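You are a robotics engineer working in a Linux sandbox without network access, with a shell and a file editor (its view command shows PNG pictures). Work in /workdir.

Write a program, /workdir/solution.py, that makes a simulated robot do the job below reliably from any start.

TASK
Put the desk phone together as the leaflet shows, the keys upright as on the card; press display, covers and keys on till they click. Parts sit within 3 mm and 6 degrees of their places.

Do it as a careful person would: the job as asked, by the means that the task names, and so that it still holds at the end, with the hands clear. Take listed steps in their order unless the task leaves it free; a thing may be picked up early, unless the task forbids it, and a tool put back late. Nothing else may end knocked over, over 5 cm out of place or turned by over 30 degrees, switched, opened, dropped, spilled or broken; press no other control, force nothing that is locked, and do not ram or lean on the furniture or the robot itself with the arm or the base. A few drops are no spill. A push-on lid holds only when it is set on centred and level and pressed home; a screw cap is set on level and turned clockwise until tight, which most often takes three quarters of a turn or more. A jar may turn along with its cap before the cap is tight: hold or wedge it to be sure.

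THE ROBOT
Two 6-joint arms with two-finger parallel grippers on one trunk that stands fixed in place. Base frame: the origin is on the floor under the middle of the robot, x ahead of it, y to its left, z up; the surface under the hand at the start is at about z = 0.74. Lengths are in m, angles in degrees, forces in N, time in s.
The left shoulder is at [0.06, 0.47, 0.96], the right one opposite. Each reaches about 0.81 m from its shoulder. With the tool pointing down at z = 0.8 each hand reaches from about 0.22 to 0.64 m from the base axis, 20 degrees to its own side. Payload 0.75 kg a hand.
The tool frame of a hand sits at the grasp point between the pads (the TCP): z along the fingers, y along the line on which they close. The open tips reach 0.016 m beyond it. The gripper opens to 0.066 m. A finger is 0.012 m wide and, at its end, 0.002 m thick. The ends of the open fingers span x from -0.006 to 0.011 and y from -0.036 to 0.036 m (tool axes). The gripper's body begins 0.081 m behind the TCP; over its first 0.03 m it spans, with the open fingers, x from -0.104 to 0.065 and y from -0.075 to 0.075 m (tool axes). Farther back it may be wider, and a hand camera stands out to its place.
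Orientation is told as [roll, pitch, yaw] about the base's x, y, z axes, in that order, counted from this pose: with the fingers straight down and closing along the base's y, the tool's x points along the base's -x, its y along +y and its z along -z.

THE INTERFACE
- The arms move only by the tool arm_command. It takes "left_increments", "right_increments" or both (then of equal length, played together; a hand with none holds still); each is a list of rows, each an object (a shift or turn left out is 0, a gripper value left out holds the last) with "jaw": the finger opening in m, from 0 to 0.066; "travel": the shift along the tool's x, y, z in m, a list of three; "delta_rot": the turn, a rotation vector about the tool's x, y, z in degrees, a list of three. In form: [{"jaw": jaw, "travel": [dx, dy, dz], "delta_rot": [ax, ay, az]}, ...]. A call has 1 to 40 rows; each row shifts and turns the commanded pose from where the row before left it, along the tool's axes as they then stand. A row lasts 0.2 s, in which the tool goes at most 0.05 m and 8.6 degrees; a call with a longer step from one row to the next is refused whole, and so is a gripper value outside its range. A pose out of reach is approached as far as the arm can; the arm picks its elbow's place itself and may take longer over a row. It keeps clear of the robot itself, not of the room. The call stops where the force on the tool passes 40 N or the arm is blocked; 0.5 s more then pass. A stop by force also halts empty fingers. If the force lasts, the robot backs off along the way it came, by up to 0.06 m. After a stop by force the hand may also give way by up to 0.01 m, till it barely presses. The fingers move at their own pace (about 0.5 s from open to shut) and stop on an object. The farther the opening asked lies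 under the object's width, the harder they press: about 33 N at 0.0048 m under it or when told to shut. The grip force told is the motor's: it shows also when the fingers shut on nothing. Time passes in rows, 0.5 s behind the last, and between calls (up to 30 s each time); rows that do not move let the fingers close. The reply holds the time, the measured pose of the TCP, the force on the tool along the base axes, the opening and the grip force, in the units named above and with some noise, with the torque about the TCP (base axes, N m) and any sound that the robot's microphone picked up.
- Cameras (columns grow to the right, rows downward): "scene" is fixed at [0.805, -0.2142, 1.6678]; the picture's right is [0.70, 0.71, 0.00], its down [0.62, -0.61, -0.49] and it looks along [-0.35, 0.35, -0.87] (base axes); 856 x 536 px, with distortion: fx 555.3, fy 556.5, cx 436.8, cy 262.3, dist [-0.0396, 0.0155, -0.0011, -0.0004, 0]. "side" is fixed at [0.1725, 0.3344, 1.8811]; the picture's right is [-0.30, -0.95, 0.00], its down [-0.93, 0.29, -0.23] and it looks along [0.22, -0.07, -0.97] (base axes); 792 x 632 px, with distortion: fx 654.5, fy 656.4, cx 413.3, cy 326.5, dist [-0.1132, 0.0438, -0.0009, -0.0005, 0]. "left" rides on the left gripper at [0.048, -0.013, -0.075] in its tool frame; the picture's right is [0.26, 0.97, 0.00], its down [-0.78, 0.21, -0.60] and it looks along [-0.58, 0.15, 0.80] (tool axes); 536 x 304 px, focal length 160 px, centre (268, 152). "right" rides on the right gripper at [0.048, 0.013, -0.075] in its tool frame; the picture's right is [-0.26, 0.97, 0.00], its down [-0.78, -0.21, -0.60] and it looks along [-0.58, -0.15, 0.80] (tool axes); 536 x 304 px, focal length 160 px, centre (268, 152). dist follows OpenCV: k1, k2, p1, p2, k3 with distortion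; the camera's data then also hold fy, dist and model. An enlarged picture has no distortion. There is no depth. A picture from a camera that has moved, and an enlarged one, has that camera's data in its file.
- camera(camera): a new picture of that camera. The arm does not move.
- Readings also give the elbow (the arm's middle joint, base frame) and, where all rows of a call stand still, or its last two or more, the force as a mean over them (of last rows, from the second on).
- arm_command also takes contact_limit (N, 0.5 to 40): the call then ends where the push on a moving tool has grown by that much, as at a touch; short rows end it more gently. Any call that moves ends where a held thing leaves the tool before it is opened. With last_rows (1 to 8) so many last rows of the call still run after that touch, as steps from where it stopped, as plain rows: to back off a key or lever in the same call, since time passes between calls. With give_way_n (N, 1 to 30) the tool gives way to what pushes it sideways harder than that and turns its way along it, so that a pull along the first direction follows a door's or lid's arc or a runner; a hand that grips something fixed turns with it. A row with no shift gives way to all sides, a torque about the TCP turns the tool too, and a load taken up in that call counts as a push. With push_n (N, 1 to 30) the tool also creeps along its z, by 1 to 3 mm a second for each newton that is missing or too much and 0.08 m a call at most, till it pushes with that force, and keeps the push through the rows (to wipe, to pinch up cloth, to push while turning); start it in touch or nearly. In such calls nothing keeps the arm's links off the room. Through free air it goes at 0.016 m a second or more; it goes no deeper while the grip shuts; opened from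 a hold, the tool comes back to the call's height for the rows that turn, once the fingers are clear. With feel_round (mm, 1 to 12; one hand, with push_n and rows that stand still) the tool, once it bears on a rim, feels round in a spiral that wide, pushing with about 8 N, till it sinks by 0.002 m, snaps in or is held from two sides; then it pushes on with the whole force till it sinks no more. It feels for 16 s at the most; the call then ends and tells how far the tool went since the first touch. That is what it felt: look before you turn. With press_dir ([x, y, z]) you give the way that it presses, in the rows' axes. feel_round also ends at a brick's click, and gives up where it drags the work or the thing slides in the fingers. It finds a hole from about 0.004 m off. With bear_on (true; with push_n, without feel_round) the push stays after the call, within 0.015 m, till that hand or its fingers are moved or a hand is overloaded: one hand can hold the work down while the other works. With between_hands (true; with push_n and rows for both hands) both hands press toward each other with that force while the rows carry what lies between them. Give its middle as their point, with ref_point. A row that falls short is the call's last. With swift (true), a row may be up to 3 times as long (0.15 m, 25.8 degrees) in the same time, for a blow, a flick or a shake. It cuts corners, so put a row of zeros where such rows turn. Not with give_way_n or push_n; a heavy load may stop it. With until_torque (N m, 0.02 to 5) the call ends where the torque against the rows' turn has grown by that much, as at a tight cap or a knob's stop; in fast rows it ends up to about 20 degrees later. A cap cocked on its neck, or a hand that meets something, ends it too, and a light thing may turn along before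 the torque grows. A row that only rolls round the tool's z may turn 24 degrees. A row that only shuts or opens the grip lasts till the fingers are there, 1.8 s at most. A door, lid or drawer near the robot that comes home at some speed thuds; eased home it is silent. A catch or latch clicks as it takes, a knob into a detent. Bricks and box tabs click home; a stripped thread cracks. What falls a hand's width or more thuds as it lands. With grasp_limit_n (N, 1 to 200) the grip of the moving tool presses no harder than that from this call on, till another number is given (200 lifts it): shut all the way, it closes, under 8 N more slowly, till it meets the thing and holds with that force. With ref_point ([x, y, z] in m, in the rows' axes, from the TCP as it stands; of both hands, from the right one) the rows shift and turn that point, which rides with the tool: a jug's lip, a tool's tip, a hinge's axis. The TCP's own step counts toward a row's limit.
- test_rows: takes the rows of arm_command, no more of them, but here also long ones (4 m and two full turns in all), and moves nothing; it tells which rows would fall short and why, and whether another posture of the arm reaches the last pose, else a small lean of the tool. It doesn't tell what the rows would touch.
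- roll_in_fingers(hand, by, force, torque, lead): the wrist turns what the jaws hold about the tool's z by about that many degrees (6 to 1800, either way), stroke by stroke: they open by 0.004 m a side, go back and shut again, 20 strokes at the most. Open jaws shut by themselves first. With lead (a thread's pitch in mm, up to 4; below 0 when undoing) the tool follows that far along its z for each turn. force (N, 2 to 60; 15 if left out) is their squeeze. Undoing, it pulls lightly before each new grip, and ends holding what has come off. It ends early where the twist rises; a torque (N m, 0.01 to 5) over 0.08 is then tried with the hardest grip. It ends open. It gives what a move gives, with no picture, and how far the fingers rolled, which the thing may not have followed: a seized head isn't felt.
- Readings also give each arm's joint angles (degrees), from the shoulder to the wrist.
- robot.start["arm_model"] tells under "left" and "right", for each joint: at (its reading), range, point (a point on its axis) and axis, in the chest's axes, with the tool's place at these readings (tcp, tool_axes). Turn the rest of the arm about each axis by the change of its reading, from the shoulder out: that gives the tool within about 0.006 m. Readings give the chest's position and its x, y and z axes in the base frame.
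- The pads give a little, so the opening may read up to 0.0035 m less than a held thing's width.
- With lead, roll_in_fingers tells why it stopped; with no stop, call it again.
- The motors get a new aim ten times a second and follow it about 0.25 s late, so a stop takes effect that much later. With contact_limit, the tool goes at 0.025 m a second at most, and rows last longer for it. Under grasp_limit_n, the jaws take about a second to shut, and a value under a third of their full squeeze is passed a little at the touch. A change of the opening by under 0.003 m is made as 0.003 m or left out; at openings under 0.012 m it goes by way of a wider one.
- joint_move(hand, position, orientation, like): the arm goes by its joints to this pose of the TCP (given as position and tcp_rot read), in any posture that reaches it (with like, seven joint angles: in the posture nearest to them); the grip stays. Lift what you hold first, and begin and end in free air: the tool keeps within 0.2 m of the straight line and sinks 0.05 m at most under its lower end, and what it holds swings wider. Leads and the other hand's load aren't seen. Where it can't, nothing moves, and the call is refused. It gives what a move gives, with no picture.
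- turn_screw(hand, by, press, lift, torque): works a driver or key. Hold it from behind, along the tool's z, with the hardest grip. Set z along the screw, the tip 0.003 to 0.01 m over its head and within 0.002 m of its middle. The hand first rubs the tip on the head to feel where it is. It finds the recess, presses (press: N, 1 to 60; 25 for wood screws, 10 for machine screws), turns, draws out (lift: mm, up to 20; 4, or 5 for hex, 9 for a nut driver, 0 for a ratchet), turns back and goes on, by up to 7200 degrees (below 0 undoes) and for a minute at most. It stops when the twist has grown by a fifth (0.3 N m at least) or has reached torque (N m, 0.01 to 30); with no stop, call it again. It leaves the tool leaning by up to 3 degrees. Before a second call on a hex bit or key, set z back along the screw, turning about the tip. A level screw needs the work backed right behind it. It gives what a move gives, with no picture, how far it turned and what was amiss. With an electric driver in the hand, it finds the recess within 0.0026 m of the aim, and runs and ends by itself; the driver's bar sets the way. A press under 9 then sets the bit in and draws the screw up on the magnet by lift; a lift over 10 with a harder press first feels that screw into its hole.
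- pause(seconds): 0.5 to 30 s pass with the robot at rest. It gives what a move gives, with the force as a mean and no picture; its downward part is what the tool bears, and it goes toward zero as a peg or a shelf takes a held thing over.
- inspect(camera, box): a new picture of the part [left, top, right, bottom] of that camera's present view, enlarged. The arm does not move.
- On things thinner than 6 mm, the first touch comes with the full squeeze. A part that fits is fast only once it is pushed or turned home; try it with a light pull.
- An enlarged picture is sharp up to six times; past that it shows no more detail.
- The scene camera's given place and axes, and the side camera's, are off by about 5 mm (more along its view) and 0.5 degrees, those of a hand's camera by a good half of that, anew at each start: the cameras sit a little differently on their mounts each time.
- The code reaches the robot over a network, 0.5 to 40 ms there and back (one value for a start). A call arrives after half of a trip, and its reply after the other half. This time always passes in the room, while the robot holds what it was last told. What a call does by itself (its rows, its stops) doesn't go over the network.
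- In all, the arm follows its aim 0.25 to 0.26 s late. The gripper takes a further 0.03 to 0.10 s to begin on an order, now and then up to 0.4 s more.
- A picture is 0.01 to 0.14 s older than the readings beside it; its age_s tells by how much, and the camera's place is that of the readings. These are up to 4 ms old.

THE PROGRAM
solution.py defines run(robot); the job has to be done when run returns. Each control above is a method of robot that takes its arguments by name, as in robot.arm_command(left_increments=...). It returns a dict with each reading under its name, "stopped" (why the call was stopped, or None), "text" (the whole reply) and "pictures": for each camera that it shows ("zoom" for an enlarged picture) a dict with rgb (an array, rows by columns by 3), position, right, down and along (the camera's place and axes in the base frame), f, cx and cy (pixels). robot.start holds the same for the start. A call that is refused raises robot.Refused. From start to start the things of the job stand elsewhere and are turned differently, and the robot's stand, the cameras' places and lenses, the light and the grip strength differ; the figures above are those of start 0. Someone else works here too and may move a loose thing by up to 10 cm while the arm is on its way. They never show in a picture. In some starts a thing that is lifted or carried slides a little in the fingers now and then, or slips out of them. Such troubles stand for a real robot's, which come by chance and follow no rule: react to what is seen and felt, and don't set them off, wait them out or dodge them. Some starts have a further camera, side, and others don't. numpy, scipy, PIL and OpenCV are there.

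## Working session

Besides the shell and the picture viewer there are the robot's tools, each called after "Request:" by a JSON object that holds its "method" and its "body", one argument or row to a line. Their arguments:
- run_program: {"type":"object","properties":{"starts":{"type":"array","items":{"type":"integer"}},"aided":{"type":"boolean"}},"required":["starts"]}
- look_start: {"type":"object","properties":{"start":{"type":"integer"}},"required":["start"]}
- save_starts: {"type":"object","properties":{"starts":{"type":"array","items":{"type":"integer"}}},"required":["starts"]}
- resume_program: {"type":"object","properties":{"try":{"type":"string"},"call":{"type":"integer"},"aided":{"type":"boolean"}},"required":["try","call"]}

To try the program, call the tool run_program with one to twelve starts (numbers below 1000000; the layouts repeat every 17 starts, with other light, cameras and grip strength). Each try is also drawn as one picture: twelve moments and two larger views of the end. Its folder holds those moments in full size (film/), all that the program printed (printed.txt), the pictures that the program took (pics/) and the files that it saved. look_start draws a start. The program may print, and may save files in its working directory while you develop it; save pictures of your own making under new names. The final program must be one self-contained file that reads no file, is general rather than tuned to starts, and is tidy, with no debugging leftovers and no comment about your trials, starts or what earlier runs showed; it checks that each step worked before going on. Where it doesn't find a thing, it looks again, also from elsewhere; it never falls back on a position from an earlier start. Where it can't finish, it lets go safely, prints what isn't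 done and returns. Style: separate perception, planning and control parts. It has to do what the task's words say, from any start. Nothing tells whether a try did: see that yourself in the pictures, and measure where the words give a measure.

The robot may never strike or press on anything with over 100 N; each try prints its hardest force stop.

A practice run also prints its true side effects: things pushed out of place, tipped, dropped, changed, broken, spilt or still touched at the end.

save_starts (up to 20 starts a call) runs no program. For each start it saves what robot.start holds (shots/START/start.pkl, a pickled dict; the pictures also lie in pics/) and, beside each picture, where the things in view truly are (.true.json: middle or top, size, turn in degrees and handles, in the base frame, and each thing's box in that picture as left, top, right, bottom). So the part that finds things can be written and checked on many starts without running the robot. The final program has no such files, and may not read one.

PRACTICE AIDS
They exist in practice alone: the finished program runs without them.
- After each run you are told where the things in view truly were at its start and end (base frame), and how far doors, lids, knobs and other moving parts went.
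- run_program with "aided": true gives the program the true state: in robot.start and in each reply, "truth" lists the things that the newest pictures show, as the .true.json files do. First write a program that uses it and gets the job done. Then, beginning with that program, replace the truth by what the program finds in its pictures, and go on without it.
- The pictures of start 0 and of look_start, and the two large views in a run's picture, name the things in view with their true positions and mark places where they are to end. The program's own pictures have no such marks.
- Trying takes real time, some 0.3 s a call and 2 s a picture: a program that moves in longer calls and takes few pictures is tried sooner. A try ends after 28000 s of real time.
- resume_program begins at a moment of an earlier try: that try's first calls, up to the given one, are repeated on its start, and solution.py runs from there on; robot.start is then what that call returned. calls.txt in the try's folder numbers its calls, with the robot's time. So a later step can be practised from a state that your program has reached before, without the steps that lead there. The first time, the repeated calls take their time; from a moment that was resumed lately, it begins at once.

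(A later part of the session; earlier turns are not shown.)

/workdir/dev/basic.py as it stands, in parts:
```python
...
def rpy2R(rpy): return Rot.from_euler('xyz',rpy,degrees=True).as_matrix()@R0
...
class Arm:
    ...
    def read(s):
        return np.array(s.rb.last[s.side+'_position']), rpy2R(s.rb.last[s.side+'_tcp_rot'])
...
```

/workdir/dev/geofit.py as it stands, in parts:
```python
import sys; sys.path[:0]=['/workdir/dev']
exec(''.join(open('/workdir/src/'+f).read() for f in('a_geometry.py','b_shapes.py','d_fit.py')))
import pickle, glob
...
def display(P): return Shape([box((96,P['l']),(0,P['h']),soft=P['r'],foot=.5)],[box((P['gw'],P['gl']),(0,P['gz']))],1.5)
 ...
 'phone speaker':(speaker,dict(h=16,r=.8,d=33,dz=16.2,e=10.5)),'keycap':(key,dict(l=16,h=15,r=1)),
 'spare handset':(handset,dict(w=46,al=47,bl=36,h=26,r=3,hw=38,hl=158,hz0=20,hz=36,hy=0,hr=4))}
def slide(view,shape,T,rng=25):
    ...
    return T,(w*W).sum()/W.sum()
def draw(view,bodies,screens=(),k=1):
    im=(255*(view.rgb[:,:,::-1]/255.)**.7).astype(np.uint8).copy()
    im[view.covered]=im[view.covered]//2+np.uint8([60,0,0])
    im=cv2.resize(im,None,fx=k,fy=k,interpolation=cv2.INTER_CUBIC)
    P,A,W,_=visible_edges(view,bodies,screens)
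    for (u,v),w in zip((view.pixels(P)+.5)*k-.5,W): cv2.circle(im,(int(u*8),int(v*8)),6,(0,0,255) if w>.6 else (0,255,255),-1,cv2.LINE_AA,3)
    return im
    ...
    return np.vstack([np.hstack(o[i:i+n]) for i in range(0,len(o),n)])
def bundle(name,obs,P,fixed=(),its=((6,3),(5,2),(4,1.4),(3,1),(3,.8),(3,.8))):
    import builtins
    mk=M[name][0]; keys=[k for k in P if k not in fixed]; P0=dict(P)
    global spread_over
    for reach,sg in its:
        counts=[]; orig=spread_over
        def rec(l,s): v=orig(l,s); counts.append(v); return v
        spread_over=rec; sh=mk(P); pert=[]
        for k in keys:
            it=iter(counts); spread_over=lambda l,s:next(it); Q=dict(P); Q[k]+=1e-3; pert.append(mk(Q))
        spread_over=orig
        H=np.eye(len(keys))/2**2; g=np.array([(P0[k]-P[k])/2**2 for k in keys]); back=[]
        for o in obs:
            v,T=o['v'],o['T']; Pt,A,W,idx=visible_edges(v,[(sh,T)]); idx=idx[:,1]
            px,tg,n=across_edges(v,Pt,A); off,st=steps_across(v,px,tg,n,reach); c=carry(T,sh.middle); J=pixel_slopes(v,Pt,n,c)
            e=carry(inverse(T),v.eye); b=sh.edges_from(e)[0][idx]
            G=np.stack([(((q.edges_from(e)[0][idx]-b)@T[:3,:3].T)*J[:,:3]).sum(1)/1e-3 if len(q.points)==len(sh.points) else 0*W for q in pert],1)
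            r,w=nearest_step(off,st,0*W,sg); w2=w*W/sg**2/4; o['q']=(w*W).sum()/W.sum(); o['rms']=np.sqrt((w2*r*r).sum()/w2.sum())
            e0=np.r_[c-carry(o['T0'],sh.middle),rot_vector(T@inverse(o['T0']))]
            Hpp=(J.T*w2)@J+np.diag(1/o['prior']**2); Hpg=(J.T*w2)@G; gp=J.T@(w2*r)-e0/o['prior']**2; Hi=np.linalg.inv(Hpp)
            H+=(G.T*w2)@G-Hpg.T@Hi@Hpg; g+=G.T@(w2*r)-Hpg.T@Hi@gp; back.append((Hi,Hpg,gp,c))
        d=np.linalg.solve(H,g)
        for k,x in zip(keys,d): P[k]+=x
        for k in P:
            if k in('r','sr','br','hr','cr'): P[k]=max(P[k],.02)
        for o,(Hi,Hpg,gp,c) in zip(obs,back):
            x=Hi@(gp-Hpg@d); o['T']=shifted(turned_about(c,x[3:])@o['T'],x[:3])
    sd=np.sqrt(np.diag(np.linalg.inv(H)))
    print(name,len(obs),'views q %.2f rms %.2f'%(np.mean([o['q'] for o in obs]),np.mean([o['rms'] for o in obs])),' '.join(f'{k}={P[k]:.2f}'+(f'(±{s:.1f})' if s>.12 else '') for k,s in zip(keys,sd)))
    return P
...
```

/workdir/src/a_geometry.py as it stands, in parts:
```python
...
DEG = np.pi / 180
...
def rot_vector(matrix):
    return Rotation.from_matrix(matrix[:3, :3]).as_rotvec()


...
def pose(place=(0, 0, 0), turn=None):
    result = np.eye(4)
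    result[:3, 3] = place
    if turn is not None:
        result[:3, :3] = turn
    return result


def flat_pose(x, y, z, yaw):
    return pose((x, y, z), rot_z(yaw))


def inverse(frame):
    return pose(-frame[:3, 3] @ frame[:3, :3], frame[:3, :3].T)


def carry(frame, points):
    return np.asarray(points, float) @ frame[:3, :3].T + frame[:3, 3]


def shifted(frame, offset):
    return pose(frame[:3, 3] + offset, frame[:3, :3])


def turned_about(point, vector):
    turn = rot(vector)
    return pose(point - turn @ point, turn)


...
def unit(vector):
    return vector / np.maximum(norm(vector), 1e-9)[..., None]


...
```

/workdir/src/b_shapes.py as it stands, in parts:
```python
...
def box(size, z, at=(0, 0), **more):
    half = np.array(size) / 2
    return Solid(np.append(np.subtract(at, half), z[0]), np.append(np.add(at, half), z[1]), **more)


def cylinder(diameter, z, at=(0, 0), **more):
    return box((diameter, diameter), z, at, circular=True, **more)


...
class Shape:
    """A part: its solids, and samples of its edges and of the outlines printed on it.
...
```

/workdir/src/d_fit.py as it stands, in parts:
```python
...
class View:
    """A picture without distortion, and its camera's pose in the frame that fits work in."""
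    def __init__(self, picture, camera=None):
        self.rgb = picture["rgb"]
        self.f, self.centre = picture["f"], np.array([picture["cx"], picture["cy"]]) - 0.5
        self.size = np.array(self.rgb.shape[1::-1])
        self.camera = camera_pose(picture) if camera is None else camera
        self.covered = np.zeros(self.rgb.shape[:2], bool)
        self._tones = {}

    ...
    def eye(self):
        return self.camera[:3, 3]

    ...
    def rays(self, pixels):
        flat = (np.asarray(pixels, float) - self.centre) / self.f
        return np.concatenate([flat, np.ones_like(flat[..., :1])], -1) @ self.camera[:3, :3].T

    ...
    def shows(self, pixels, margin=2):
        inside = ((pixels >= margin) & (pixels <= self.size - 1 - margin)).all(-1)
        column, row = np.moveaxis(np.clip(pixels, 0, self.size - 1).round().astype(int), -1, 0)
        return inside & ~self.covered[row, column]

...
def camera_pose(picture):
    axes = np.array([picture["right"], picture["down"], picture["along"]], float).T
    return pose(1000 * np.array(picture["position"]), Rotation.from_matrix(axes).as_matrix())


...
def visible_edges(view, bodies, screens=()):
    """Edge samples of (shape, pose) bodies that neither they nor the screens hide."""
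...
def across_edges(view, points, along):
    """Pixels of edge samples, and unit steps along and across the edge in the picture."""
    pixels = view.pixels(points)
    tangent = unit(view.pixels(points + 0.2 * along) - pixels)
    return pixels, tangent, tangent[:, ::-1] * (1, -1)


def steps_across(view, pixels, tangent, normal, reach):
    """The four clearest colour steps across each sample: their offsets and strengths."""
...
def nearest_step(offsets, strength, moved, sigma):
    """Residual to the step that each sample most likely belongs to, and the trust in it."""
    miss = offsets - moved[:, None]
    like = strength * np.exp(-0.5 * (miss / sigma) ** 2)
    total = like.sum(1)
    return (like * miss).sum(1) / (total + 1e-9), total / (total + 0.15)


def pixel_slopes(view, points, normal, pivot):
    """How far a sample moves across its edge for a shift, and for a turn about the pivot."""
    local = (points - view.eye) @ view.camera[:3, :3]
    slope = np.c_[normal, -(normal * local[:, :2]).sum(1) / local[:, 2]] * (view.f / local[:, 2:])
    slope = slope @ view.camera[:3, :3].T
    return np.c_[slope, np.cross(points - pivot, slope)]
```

View /workdir/view/t.jpg

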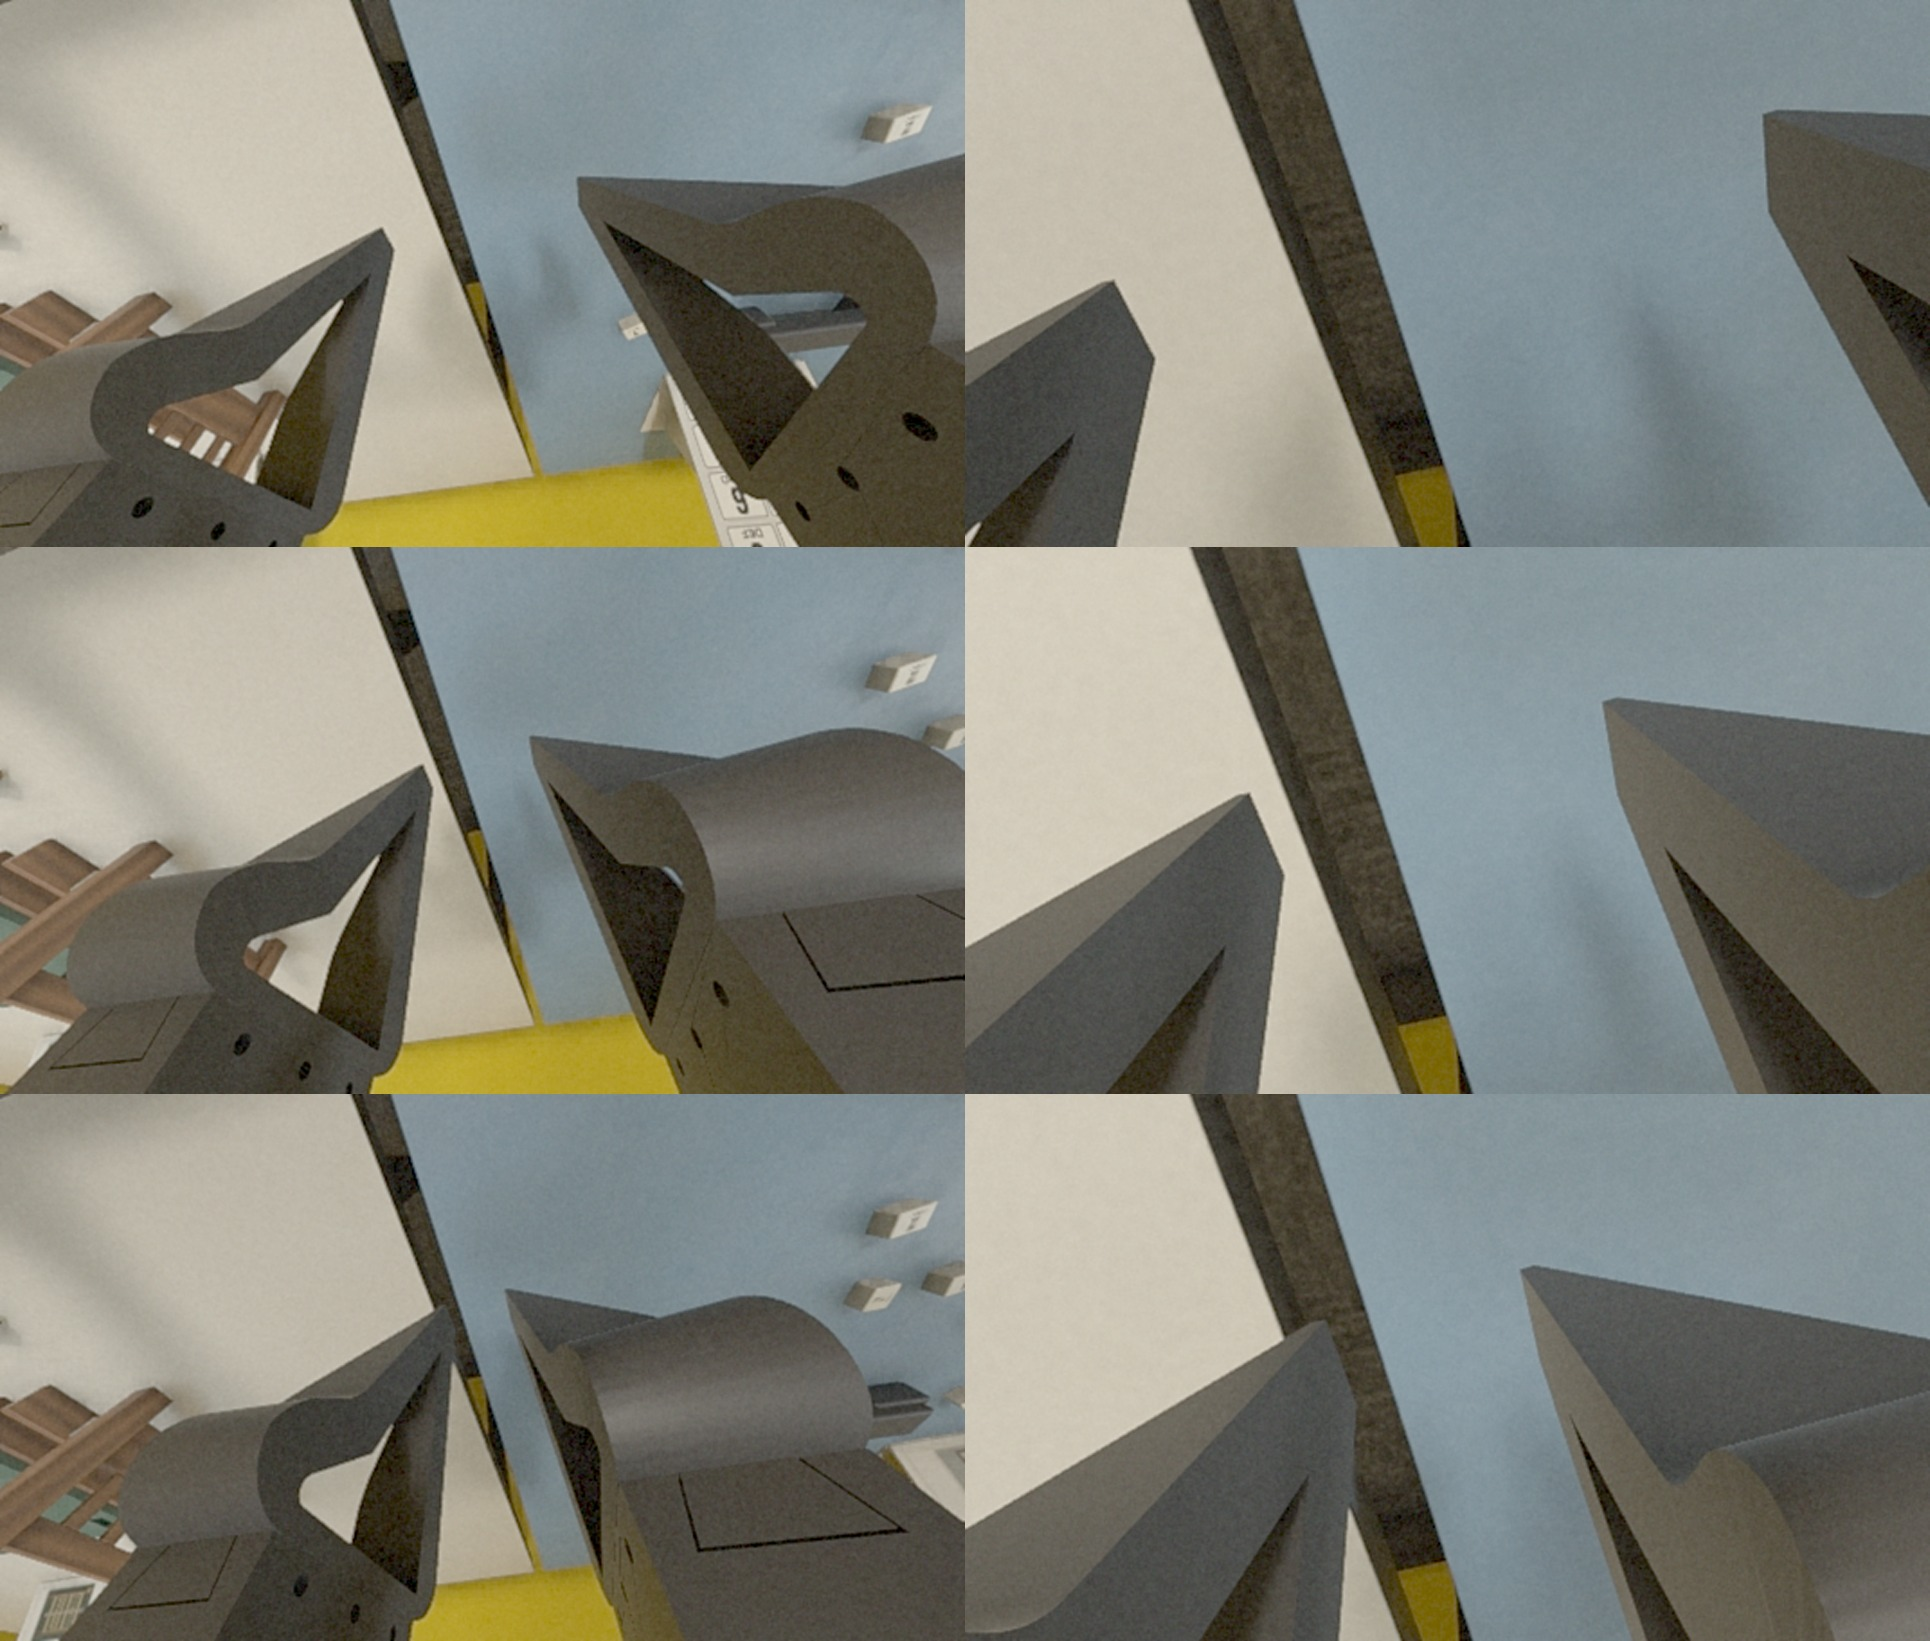

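```bash
cd /workdir; cat > dev/m5.py <<'EOF'
import sys; sys.path[:0]=['/workdir/dev']
from geofit import *
from basic import rpy2R
mount={}
for side in('left','right'):
    v=[]
    for s in range(17):
        d=pickle.load(open(f'shots/{s}/start.pkl','rb')); m=d['arm_model'][side]
        T=pose(1000*np.array(d[side+'_position']),np.array(m['tool_axes']).T); v.append(inverse(T)@camera_pose(d['pictures'][side]))
    v=np.array(v); mount[side]=v.mean(0); print(side,v.mean(0)[:3].round(4).tolist(),v.std(0)[:3,3])
S=pickle.load(open('runs/005_start4/shots.pkl','rb'))
f=[View(s[3],mount['right']) for s in S if s[0]=='finger']; z=[View(s[3],mount['right']) for s in S if s[0]=='fingerz']
px=lambda u,v,row,zoom:((np.array([u-965*zoom,v-547*row])+.5)/1.8-.5)
def tri(obs):
    A=[];b=[]
    for view,p,sg,gap in obs:
        r=unit(view.rays(p)); e=view.eye.copy(); r=r*[1,sg,1]; e=e*[1,sg,1]-[0,gap/2,0]; Pm=np.eye(3)-np.outer(r,r); A.append(Pm); b.append(Pm@e)
    x,res,*_=np.linalg.lstsq(np.vstack(A),np.concatenate(b),rcond=None); return x,res
print('tip near',tri([(z[0],px(1114,281,0,1),-1,66),(z[2],px(1249,794,1,1),-1,36),(z[3],px(1326,1322,2,1),-1,20.1),(z[0],px(1763,115,0,1),1,66),(z[2],px(1603,703,1,1),1,36),(z[3],px(1521,1270,2,1),1,20.1)]))
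print('tip far',tri([(z[0],px(1154,359,0,1),-1,66),(z[2],px(1283,877,1,1),-1,36),(z[0],px(1769,211,0,1),1,66),(z[2],px(1618,794,1,1),1,36)]))
print('tip outer',tri([(z[0],px(1777,110,0,1),1,66),(z[2],px(1618,698,1,1),1,36),(z[3],px(1535,1266,2,1),1,20.1)]))
def plane(view,p,y):
    r=view.rays(p); return view.eye+r*(y-view.eye[1])/r[1]
for u,v in [(383,229),(393,250),(360,390),(335,510),(320,533),(240,328),(175,334),(120,355),(92,410),(110,455),(0,547),(370,275),(310,507)]: print((u,v),plane(f[0],px(u,v,0,0),-33))
print('knuckle outer top',tri([(f[0],px(965,154,0,0),1,66),(f[2],px(845,729,1,0),1,36),(f[3],px(755,1296,2,0),1,20.1)]))
print('knuckle outer side',tri([(f[2],px(67,985,1,0),-1,36),(f[3],px(123,1530,2,0),-1,20.1),(f[3],px(872,1420,2,0),1,20.1)]))
print('knuckle foot',tri([(f[2],px(85,1006,1,0),-1,36),(f[3],px(140,1550,2,0),-1,20.1),(f[3],px(866,1450,2,0),1,20.1)]))
# the outer edge: plane through eye and image line, for several gaps
N=[];b=[]
for view,p,q,sg,gap in [(z[0],px(1110,281,0,1),px(965,371,0,1),-1,66),(z[2],px(1245,794,1,1),px(965,944,1,1),-1,36),(z[0],px(1777,110,0,1),px(1930,115,0,1),1,66),(z[3],px(1535,1266,2,1),px(1930,1338,2,1),1,20.1)]:
    n=unit(np.cross(view.rays(p),view.rays(q)))*[1,sg,1]; e=view.eye*[1,sg,1]-[0,gap/2,0]; N.append(n); b.append(n@e)
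N=np.array(N);b=np.array(b)
for zz in(16,0,-20,-40): print(zz,np.linalg.lstsq(N[:,:2],b-N[:,2]*zz,rcond=None)[:2])
EOF
python3 dev/m5.py
```

```text
left [[0.2565, -0.7757, -0.5766, 48.1849], [0.9665, 0.2058, 0.1532, -12.8062], [-0.0002, -0.5966, 0.8025, -75.2652]] [0.86 0.72 0.17]
right [[-0.2554, -0.7759, -0.5768, 48.2345], [0.9668, -0.205, -0.1524, 12.8587], [-0.0, -0.5966, 0.8025, -74.6932]] [0.24 0.18 0.13]
tip near (array([10.79,  0.7 , 18.02]), array([1.33]))
tip far (array([ 0.57,  0.97, 18.15]), array([0.49]))
tip outer (array([12.12,  2.12, 15.33]), array([0.01]))
(383, 229) [ 10.77 -33.    15.77]
(393, 250) [  2.26 -33.    15.05]
(360, 390) [ -7.48 -33.   -34.87]
(335, 510) [-12.86 -33.   -57.16]
(320, 533) [-10.76 -33.   -60.97]
(240, 328) [ 24.93 -33.   -43.24]
(175, 334) [ 30.71 -33.   -49.41]
(120, 355) [ 32.92 -33.   -54.35]
(92, 410) [ 30.6  -33.   -59.44]
(110, 455) [ 26.16 -33.   -61.95]
(0, 547) [ 27.53 -33.   -69.22]
(370, 275) [  6.44 -33.    -5.54]
(310, 507) [ -5.73 -33.   -58.44]
knuckle outer top (array([ 24.5 ,  34.46, -38.59]), array([2.06]))
knuckle outer side (array([ 24.66,  27.75, -58.81]), array([0.78]))
knuckle foot (array([ 21.25,  28.3 , -59.59]), array([0.39]))
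16 (array([10.64,  4.66]), array([0.37]))
0 (array([13.4 , 12.17]), array([1.92]))
-20 (array([16.85, 21.57]), array([6.62]))
-40 (array([20.29, 30.97]), array([14.39]))
```

```bash
cd /workdir; cat > dev/m6.py <<'EOF'
import sys; sys.path[:0]=['/workdir/dev']
from geofit import *
from basic import rpy2R
for s in range(0,17,2):
    d=pickle.load(open(f'shots/{s}/start.pkl','rb')); o=[]
    for side in('left','right'):
        m=d['arm_model'][side]
        T=pose(1000*np.array(d[side+'_position']),np.array(m['tool_axes']).T); X=inverse(T)@camera_pose(d['pictures'][side]); o+=[X[:3,3],X[:3,2].round(4).tolist(),1000*(np.array(m['tcp'])+[0,0,.96]-d[side+'_position'])]
    print(s,*o)
for st in (13,8):
  for n,c,rd,p,t in pickle.load(open(f'runs/005_start{st}/shots.pkl','rb'))[::3]:
    side=c.rstrip('z')
    if side in('left','right'):
        T=pose(1000*np.array(rd[side+'_position']),rpy2R(rd[side+'_tcp_rot'])); X=inverse(T)@camera_pose(p); print(st,side,n,X[:3,3],X[:3,2].round(4).tolist(),rd[side+'_finger_gap'],rd[side+'_tcp_rot'])
EOF
python3 dev/m6.py; python3 -c "
import pickle
l=pickle.load(open('/workdir/runs/005_start8/log.pkl','rb'))
print([x[2]['text'] for x in l if x[0]=='camera'][3]); 
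import numpy as np
for n in('camera','inspect','arm_command'): print(n,np.median([x[-1] for x in l if x[0]==n]))"
```

```text
0 [ 48.75 -13.75 -75.16] [-0.5764, 0.1529, 0.8027] [ 0.  -0.2  0. ] [ 48.18  12.9  -74.5 ] [-0.5768, -0.1527, 0.8025] [-0.2  0.  -0. ]
2 [ 47.56 -13.03 -75.13] [-0.5773, 0.1531, 0.802] [-0.1 -0.2  0. ] [ 48.27  13.08 -74.39] [-0.5778, -0.1524, 0.8018] [0.  0.1 0. ]
4 [ 46.97 -12.61 -75.48] [-0.5752, 0.1537, 0.8034] [0.1 0.1 0. ] [ 48.63  13.03 -74.68] [-0.5758, -0.1515, 0.8034] [-0.1  0.   0. ]
6 [ 47.55 -13.52 -75.18] [-0.5765, 0.1532, 0.8026] [ 0.2 -0.1 -0.1] [ 48.18  13.08 -74.59] [-0.5765, -0.1524, 0.8027] [0.1 0.  0. ]
8 [ 47.39 -13.61 -75.18] [-0.5764, 0.1543, 0.8025] [ 0.1  0.1 -0.1] [ 47.94  12.96 -74.73] [-0.5764, -0.1515, 0.803] [ 0.1 -0.1  0.1]
10 [ 49.07 -11.61 -75.21] [-0.5772, 0.1525, 0.8022] [ 0.   0.1 -0.1] [ 47.92  12.44 -74.7 ] [-0.5769, -0.153, 0.8024] [0.1 0.  0. ]
12 [ 48.08 -11.68 -75.03] [-0.5764, 0.1514, 0.803] [ 0.1  0.2 -0.1] [ 48.28  12.47 -74.66] [-0.5767, -0.1541, 0.8024] [ 0.2 -0.1 -0.1]
14 [ 47.16 -12.82 -75.43] [-0.5759, 0.1535, 0.8029] [ 0.   0.  -0.1] [ 48.48  12.78 -74.88] [-0.5759, -0.1521, 0.8032] [0.  0.  0.2]
16 [ 47.61 -13.18 -75.01] [-0.5761, 0.1529, 0.8029] [-0.1  0.  -0.1] [ 48.14  12.97 -74.71] [-0.5766, -0.1524, 0.8027] [ 0.  -0.1  0. ]
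13 right finger [ 47.89  13.17 -75.11] [-0.5762, -0.1517, 0.8031] 0.066 [0.9, -0.6, 0.1]
13 right finger [ 47.98  12.75 -74.72] [-0.577, -0.1514, 0.8026] 0.036 [0.9, -0.6, 0.2]
13 right fingerz [ 47.98  12.68 -74.8 ] [-0.5765, -0.1512, 0.803] 0.02 [1.0, -0.6, 0.2]
13 right finger [ 47.98  12.54 -74.62] [-0.5773, -0.1514, 0.8024] 0.008 [0.9, -0.6, 0.2]
13 right fingerz [ 48.01  12.57 -74.51] [-0.5772, -0.1517, 0.8024] 0.0 [1.0, -0.5, 0.2]
13 left circuit board [ 48.84 -11.6  -75.55] [-0.5769, 0.1536, 0.8023] 0.066 [0.0, 0.3, 99.7]
13 left circuit board [ 46.99 -13.38 -75.26] [-0.5772, 0.1535, 0.802] 0.066 [0.4, -0.2, -119.9]
13 left circuit board [ 49.   -13.76 -75.15] [-0.5765, 0.153, 0.8026] 0.066 [-20.1, 0.0, 0.0]
13 left circuit board [ 49.35 -13.58 -75.52] [-0.5759, 0.1537, 0.803] 0.066 [-0.3, -0.1, -0.1]
13 left cradle cover [ 49.35 -12.46 -75.31] [-0.5767, 0.1539, 0.8023] 0.066 [-0.3, 0.5, 60.0]
13 left keypad cover [ 47.73 -13.97 -75.38] [-0.5757, 0.1539, 0.8031] 0.066 [-0.3, -0.3, -59.7]
13 left phone tub [ 49.08 -13.36 -75.32] [-0.5759, 0.1529, 0.8031] 0.066 [0.6, 1.1, -0.3]
13 left phone tub [ 48.85 -13.54 -76.12] [-0.5767, 0.1544, 0.8023] 0.066 [1.0, -23.5, -0.2]
13 left phone speaker [ 48.73 -13.64 -75.49] [-0.5763, 0.1536, 0.8027] 0.066 [0.3, -0.6, -30.0]
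13 left phone speaker [ 47.65 -14.02 -75.3 ] [-0.5763, 0.1533, 0.8027] 0.066 [0.6, -0.3, -79.9]
13 left hook plunger [ 47.84 -13.82 -75.69] [-0.577, 0.1533, 0.8022] 0.066 [-0.4, -0.1, -79.9]
13 left eight keycap [ 48.24 -14.14 -75.31] [-0.5763, 0.1545, 0.8025] 0.066 [0.3, -0.4, -30.0]
13 left star keycap [ 48.55 -13.95 -75.35] [-0.5757, 0.1544, 0.803] 0.066 [0.2, -0.7, -30.2]
13 left star keycap [ 47.78 -13.76 -75.44] [-0.5772, 0.154, 0.802] 0.066 [0.5, 0.1, -79.7]
13 left five keycap [ 47.52 -13.87 -75.67] [-0.576, 0.154, 0.8028] 0.066 [0.4, -0.2, -80.1]
8 right finger [ 48.19  13.21 -74.54] [-0.5764, -0.1508, 0.8031] 0.066 [0.7, -0.7, 0.0]
8 right finger [ 48.32  13.01 -74.56] [-0.5764, -0.1518, 0.8029] 0.036 [0.7, -0.6, 0.0]
8 right fingerz [ 48.19  13.21 -74.74] [-0.5761, -0.1513, 0.8033] 0.0201 [0.7, -0.7, 0.0]
8 right finger [ 48.18  12.98 -74.71] [-0.5771, -0.1519, 0.8025] 0.0082 [0.6, -0.4, 0.0]
8 right fingerz [ 48.18  12.85 -74.63] [-0.5768, -0.1506, 0.8029] 0.0 [0.5, -0.4, 0.0]
8 left circuit board [ 49.18 -13.21 -75.37] [-0.5781, 0.152, 0.8016] 0.066 [0.0, 0.5, 99.7]
8 left circuit board [ 47.96 -11.99 -75.33] [-0.5756, 0.1519, 0.8035] 0.066 [0.5, -0.5, -119.7]
8 left circuit board [ 47.64 -13.77 -75.02] [-0.5756, 0.154, 0.8031] 0.066 [-20.6, -0.2, 0.0]
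8 left circuit board [ 47.76 -13.58 -75.55] [-0.577, 0.1543, 0.802] 0.066 [-0.5, -0.2, 0.1]
8 left cradle cover [ 48.46 -13.7  -75.17] [-0.5773, 0.1529, 0.8021] 0.066 [-0.7, 0.8, 59.8]
8 left keypad cover [ 47.29 -12.84 -75.23] [-0.5756, 0.1526, 0.8033] 0.066 [-0.4, -0.5, -59.4]
8 left phone tub [ 47.51 -13.83 -75.48] [-0.5762, 0.1532, 0.8028] 0.066 [-0.3, -0.3, -0.4]
8 left phone tub [ 47.51 -13.86 -75.05] [-0.5763, 0.1524, 0.8029] 0.066 [1.0, -24.0, 0.1]
8 left phone speaker [ 47.05 -13.26 -75.46] [-0.5766, 0.1539, 0.8024] 0.066 [-0.3, -1.0, -29.6]
8 left phone speaker [ 46.91 -12.18 -75.39] [-0.5751, 0.1519, 0.8038] 0.066 [0.5, -0.7, -79.8]
8 left phone display [ 47.22 -12.24 -75.44] [-0.5758, 0.1522, 0.8033] 0.066 [0.4, -0.3, -79.8]
8 left eight keycap [ 47.03 -13.11 -75.63] [-0.576, 0.1533, 0.803] 0.066 [0.0, -1.0, -30.1]
8 left star keycap [ 47.21 -13.36 -75.2 ] [-0.5758, 0.1536, 0.803] 0.066 [0.0, -0.6, -30.2]
8 left star keycap [ 47.31 -12.27 -75.22] [-0.5747, 0.1524, 0.804] 0.066 [0.4, -0.4, -79.5]
taken
camera 0.8960118293762207
inspect 0.47344255447387695
arm_command 1.5982396602630615
```

```bash
cd /workdir; cat > src/c_parts.py <<'EOF'


def stem_place(column, row):
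    """Middle of a key stem on the board; row 0 lies next to the display."""
    return np.array([-12 + 26.0 * (column - 1), -32 + 23.0 * (1.5 - row)])


TUB = Shape([
    box((210, 180), (2.4, 24), soft=0.4, foot=0.5, hollows=(
        box((52.6, 175.2), (4, 25), (-76.3, 0), soft=0.4),
        box((147, 175.2), (4, 25), (29.1, 0), soft=0.4))),
    *[box((130, 4.2), (4, 6.6), (29.1, y), foot=0, weight=0.6) for y in (73.7, 10.4, -33.8, -77.1)],
    cylinder(46.2, (4, 10), (-76.1, -30), foot=0, hollows=(cylinder(39, (0, 20), (-76.1, -30), foot=0),)),
    box((28.3, 22.3), (4, 10), (-76.1, 18.3), foot=0, hollows=(box((23.2, 17.2), (0, 20), (-76.1, 18.3), foot=0),)),
], spacing=3)
BOARD = Shape([
    box((145, 173), (0, 1.6), foot=0.3),
    box((77, 91), (1.6, 14.1), (-12, -32), soft=0.3, foot=0),
    *[box((8, 5), (14.1, 22.6), stem_place(c, r), soft=1, foot=0) for c in range(3) for r in range(4)],
    box((30, 7), (1.6, 8.4), (0, 55), soft=1, foot=0),
    box((22, 50), (1.6, 13.4), (52, -10), soft=0.4, foot=0),
    box((14, 14), (1.6, 3.4), (52, -58), foot=0),
], spacing=3)
KEYPAD_COVER = Shape([
    box((152, 180), (5, 13), soft=0.8, foot=0.5, hollows=(
        box((99.1, 39.1), (0, 14), (0, 55), soft=0.8),
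        box((80.4, 94), (0, 14), (-12.1, -31.9), soft=0.8)))], spacing=3)
CRADLE_COVER = Shape([
    box((58, 180), (5, 18), soft=1.2, foot=0.5, hollows=(
        box((47.4, 49.6), (9, 19), (0, 58.1), soft=1.2),
        box((47.4, 37.5), (9, 19), (0, -64), soft=1.2),
        box((17, 11.8), (0, 19), (0, 20), soft=1.2)))],
    [box((35.6, 2.2), (0, 18), (0, -2.35 - 5 * i), weight=0.3) for i in range(8)])
DISPLAY = Shape([box((96, 36), (0, 20), soft=1, foot=0.5)], [box((86, 27), (0, 20.2))], 2)
PLUNGER = Shape([box((22, 16), (0, 12), soft=1, foot=0.5),
                 box((14, 9), (12, 35), soft=1.4, foot=0)], spacing=1.2)
SPEAKER = Shape([cylinder(38, (0, 17), soft=1.4, foot=0.5)],
                [cylinder(32.8, (0, 17.2)), cylinder(10.5, (0, 17.2), weight=0.5)], 1.5)
KEY = Shape([box((19, 16), (0, 15), soft=1, foot=0.5)], spacing=0.9)
HANDSET = Shape([box((46, 47), (0, 25.5), (0, 58.5), soft=4, foot=0.5),
                 box((46, 36), (0, 25.5), (0, -64), soft=4, foot=0.5),
                 box((36, 157), (19, 35), soft=3.5, foot=0.5)])
EOF
cat >> src/d_fit.py <<'EOF'


@dataclass
class Fit:
    """The rigid motion that lays bodies onto their pictures, and how well it does."""
    motion: np.ndarray
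    support: float = 0.0  # share of the visible edge samples that found their edge
    samples: float = 0.0
    information: np.ndarray = field(default_factory=lambda: np.zeros((6, 6)))


def spread(shift, turn_degrees, axes=np.eye(3)):
    """Covariance of a motion about its pivot, from standard deviations along given axes."""
    both = np.kron(np.eye(2), axes[:3, :3])
    sigma = np.r_[np.broadcast_to(shift, 3), np.broadcast_to(turn_degrees, 3) * DEG]
    return both @ np.diag(sigma**2) @ both.T


def motion_from(step, pivot):
    return shifted(turned_about(pivot, step[3:]), step[:3])


def step_from(motion, pivot):
    return np.r_[carry(motion, pivot) - pivot, rot_vector(motion)]


def refine(views, bodies, pivot, prior, screens=(), start=np.eye(4), reaches=(9, 5, 3)):
    """Pulls the bodies' edges onto the pictures' nearest steps, ever more narrowly."""
    fit, stiffness = Fit(start), np.linalg.inv(prior)
    for reach in reaches:
        moved = [(shape, fit.motion @ frame) for shape, frame in bodies]
        centre, found = carry(fit.motion, pivot), []
        for view in views:
            points, along, weight, _ = visible_edges(view, moved, screens)
            if len(points):
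                pixels, tangent, normal = across_edges(view, points, along)
                found.append((*steps_across(view, pixels, tangent, normal, reach),
                              pixel_slopes(view, points, normal, centre), weight))
        if not found:
            return Fit(fit.motion)
        offsets, strength, slopes, weight = (np.concatenate(column) for column in zip(*found))
        so_far, step = step_from(fit.motion, pivot), np.zeros(6)
        for sigma in np.geomspace(reach / 2, max(reach / 5, 0.8), 5):
            miss, trust = nearest_step(offsets, strength, slopes @ step, sigma)
            weighted = slopes.T * (trust * weight / (6 * sigma**2))
            information = weighted @ slopes
            step += np.linalg.solve(information + stiffness, weighted @ miss - stiffness @ (so_far + step))
        fit = Fit(motion_from(step, centre) @ fit.motion, trust @ weight / weight.sum(),
                  weight.sum(), information)
    return fit


def edge_maps(view):
    """For eight directions, how clearly a step runs through each pixel; and wider spreads."""
    tones = view.tones(1.0)
    gx, gy = cv2.Sobel(tones, -1, 1, 0, scale=1 / 8), cv2.Sobel(tones, -1, 0, 1, scale=1 / 8)
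    xx, xy, yy = (cv2.transform(v, np.ones((1, 3))) for v in (gx * gx, gx * gy, gy * gy))
    power = np.sqrt((xx - yy) ** 2 + 4 * xy**2)
    clear = power / (power + np.float32(0.035**2))
    blind = view.covered.copy()
    blind[[0, -1]], blind[:, [0, -1]] = True, True
    cosine, sine = (xx - yy) / (power + 1e-9), 2 * xy / (power + 1e-9)
    maps = {1: [], 2: [], 4: []}
    for angle in np.arange(8) * np.pi / 4:
        layer = clear * np.maximum(2 * (cosine * np.float32(np.cos(angle)) + sine * np.float32(np.sin(angle))) - 1, 0)
        layer[blind] = 0
        for level, stack in maps.items():
            if level > 1:
                layer = cv2.dilate(layer, np.ones((3, 3), np.uint8))[::2, ::2]
            stack.append(cv2.GaussianBlur(layer, (0, 0), 1.0))
    for level, stack in maps.items():
        maps[level] = np.array(stack)
        maps[level][:, blind[::level, ::level]] = 0.2
    return maps


def search(view, bodies, pivot, prior, screens=(), keep=3):
    """The likeliest motions within a wide prior, by trying many and narrowing down."""
    points, along, weight, _ = visible_edges(view, bodies, screens)
    if len(points) < 12:
        return []
    chosen = np.searchsorted(np.cumsum(weight), (np.arange(120) + 0.5) / 120 * weight.sum())
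    points, along = points[chosen], along[chosen]
    normal = across_edges(view, points, along)[2]
    slopes = pixel_slopes(view, points, normal, pivot)
    stiffness, random = np.linalg.inv(prior), np.random.default_rng(0)
    if view.maps is None:
        view.maps = edge_maps(view)
    ends = np.vstack([points, points + along]).T.astype(np.float32) - pivot[:, None].astype(np.float32)

    def scores(steps, level):
        turns = view.camera[:3, :3].T @ Rotation.from_rotvec(steps[:, 3:]).as_matrix()
        shifts = (pivot + steps[:, :3] - view.eye) @ view.camera[:3, :3]
        local = turns.astype(np.float32) @ ends + shifts[:, :, None].astype(np.float32)
        scale = np.float32(view.f) / np.maximum(local[:, 2], 1)
        (u, u2), (v, v2) = (np.split(local[:, i] * scale + np.float32(view.centre[i]), 2, 1) for i in (0, 1))
        direction = (np.arctan2(u - u2, v2 - v) * (8 / np.pi) + 16.5).astype(int) % 8
        maps = view.maps[level]
        row = np.clip(v / level + 0.5, 0, maps.shape[1] - 1).astype(int)
        column = np.clip(u / level + 0.5, 0, maps.shape[2] - 1).astype(int)
        return maps[direction, row, column].mean(1) - 0.004 * ((steps @ stiffness) * steps).sum(1)

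    def apart(steps, count, pixels):
        images, picked = steps @ slopes.T, []
        left = np.ones(len(steps), bool)
        while left.any() and len(picked) < count:
            picked.append(left.argmax())
            left &= ((images - images[picked[-1]]) ** 2).mean(1) > pixels**2
        return steps[picked]

    steps = random.multivariate_normal(np.zeros(6), 1.4 * prior, 2500)
    for level, jitter, parents in ((4, 7, 30), (4, 4, 24), (2, 3, 16), (2, 2, 10), (1, 1.2, 6)):
        steps = apart(steps[np.argsort(-scores(steps, level))[:300]], parents, jitter)
        near = np.linalg.inv(3 * stiffness + 4 * slopes.T @ slopes / len(slopes) / jitter**2)
        children = np.repeat(steps, 50, 0) + random.multivariate_normal(np.zeros(6), near, 50 * len(steps))
        steps = np.vstack([steps, children])
    steps = apart(steps[np.argsort(-scores(steps, 1))], keep, 3)
    return [motion_from(step, pivot) for step in steps]


def locate(views, bodies, pivot, prior, screens=()):
    """Searches the first view widely, then refines the best guesses on all views."""
    starts = search(views[0], bodies, pivot, prior, screens)
    fits = [refine(views, bodies, pivot, prior, screens, start, (6, 3)) for start in starts]
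    if not fits:
        return Fit(np.eye(4))
    best = max(fits, key=lambda fit: fit.support)
    return refine(views, bodies, pivot, prior, screens, best.motion, (4, 3))
EOF
sed -i 's/        self._tones = {}/        self.maps, self._tones = None, {}/' src/d_fit.py
cat > dev/common.py <<'EOF'
import sys,pickle,glob,time; sys.path[:0]=['/workdir/dev']
exec(''.join(open('/workdir/src/'+f).read() for f in('a_geometry.py','b_shapes.py','c_parts.py','d_fit.py')))
np.set_printoptions(precision=2,suppress=True,linewidth=220)
src=open('/workdir/dev/geofit.py').read()
exec(src[src.index('def draw'):src.index('def bundle')])
def truthT(t): return flat_pose(t['centre'][0]*1000,t['centre'][1]*1000,740,t['yaw']*DEG)
SH={'phone tub':TUB,'circuit board':BOARD,'keypad cover':KEYPAD_COVER,'cradle cover':CRADLE_COVER,'phone display':DISPLAY,'hook plunger':PLUNGER,'phone speaker':SPEAKER,'spare handset':HANDSET}
def nominal_mount(sg):
    a=unit(np.array([-.5767,.1528*sg,.8025])); r=unit(np.cross([0,0,1.],a))*-1; 
    return pose((48.1,-12.9*sg,-75),np.c_[r,np.cross(a,r),a])
MOUNT={'left':nominal_mount(1),'right':nominal_mount(-1)}
class Lines:
    def __init__(s,segs):
        P=[];A=[]
        for a,b,n in segs:
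            a,b=np.array(a,float),np.array(b,float); t=(np.arange(n)+.5)/n; P.append(a+t[:,None]*(b-a)); A.append(np.tile(unit(b-a),(n,1)))
        s.points,s.along=np.vstack(P),np.vstack(A)
    def edges_from(s,eye): return s.points,s.points,np.ones(len(s.points))
    def hides(s,e,p): return np.zeros(len(p),bool)
def fingers(P,gap):
    S=[]
    for sg in(1,-1):
        y=lambda t:sg*(gap/2+t)
        S+=[((P['xn'],y(P['t']),P['zt']),(P['xn']+P['sn']*.3,y(P['t']+P['so']*.3),P['zt']-30),25),((P['xf'],y(0),P['zt']),(P['xf']-P['sf']*.55,y(0),P['zt']-55),30),((P['xf']+1,y(0),P['zt']),(P['xn']-1,y(0),P['zt']),14)]
    return Lines(S)
FP=dict(xn=10.8,t=2,zt=16,sn=22,so=45,xf=2,sf=19.5)
EOF
cat > dev/fing.py <<'EOF'
from common import *
P=dict(FP); obs=[]
for s in range(17):
    d=pickle.load(open(f'shots/{s}/start.pkl','rb'))
    for side in('left','right'):
        vs=[(View(d['pictures'][side],MOUNT[side]),66)]
        if side=='right' and s in(13,2,8,4):
            vs+=[(View(x[3],MOUNT[side]),x[2]['right_finger_gap']*1000) for x in pickle.load(open(f'runs/005_start{s}/shots.pkl','rb')) if x[0].startswith('finger') and x[2]['right_finger_gap']>.03]
        t=time.time(); f=locate([vs[0][0]],[(fingers(P,66),np.eye(4))],MOUNT[side][:3,3],spread(3,.5)); obs.append([s,side,vs,f.motion])
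print(time.time()-t)
keys=list(P); pr=np.linalg.inv(spread(2.5,.3))
for reach,sg in((6,3),(4,2),(3,1),(3,.8),(3,.8)):
    H=np.eye(7)/100; g=np.zeros(7); back=[]
    for o in obs:
        Js=[];Gs=[];rs=[];ws=[]; piv=MOUNT[o[1]][:3,3]; c=carry(o[3],piv)
        for v,gap in o[2]:
            L=fingers(P,gap); p=carry(o[3],L.points); px,tg,n=across_edges(v,p,L.along); off,st=steps_across(v,px,tg,n,reach); J=pixel_slopes(v,p,n,c); r,w=nearest_step(off,st,0*px[:,0],sg)
            Gs.append(np.stack([((fingers({**P,k:P[k]+1e-3},gap).points-L.points)*J[:,:3]).sum(1)/1e-3 for k in keys],1)); Js.append(J); rs.append(r); ws.append(w*v.shows(px)/sg**2/4)
        J,G,r,w=map(np.concatenate,(Js,Gs,rs,ws)); Hi=np.linalg.inv((J.T*w)@J+pr); Hpg=(J.T*w)@G; gp=J.T@(w*r)-pr@step_from(o[3],piv)
        H+=(G.T*w)@G-Hpg.T@Hi@Hpg; g+=G.T@(w*r)-Hpg.T@Hi@gp; back.append((Hi,Hpg,gp,c,w.mean()*4*sg**2,np.sqrt((w*r*r).sum()/w.sum())))
    d=np.linalg.solve(H,g)
    for k,x in zip(keys,d): P[k]+=x
    for o,(Hi,Hpg,gp,c,q,rms) in zip(obs,back): o[3]=motion_from(Hi@(gp-Hpg@d),c)@o[3]
print({k:round(float(v),2) for k,v in P.items()},np.sqrt(np.diag(np.linalg.inv(H))))
X=np.array([step_from(o[3],MOUNT[o[1]][:3,3]) for o in obs]); X[:,3:]/=DEG
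for o,x,b in list(zip(obs,X,back))[:12]: print(o[0],o[1],x,'%.2f %.2f'%b[4:],np.sqrt(np.diag(b[0]))[:3])
print(X[::2].mean(0),X[1::2].mean(0),X.std(0))
pickle.dump({(o[0],o[1]):inverse(o[3])@MOUNT[o[1]] for o in obs},open('dev/mounts.pkl','wb'))
EOF
PYTHONPATH=dev python3 dev/fing.py
```

```text
Traceback (most recent call last):
  File "/workdir/dev/fing.py", line 1, in <module>
    from common import *
  File "/workdir/dev/common.py", line 2, in <module>
    exec(''.join(open('/workdir/src/'+f).read() for f in('a_geometry.py','b_shapes.py','c_parts.py','d_fit.py')))
    ~~~~^^^^^^^^^^^^^^^^^^^^^^^^^^^^^^^^^^^^^^^^^^^^^^^^^^^^^^^^^^^^^^^^^^^^^^^^^^^^^^^^^^^^^^^^^^^^^^^^^^^^^^^^^
  File "<string>", line 9, in <module>
ModuleNotFoundError: No module named 'cv2'
```

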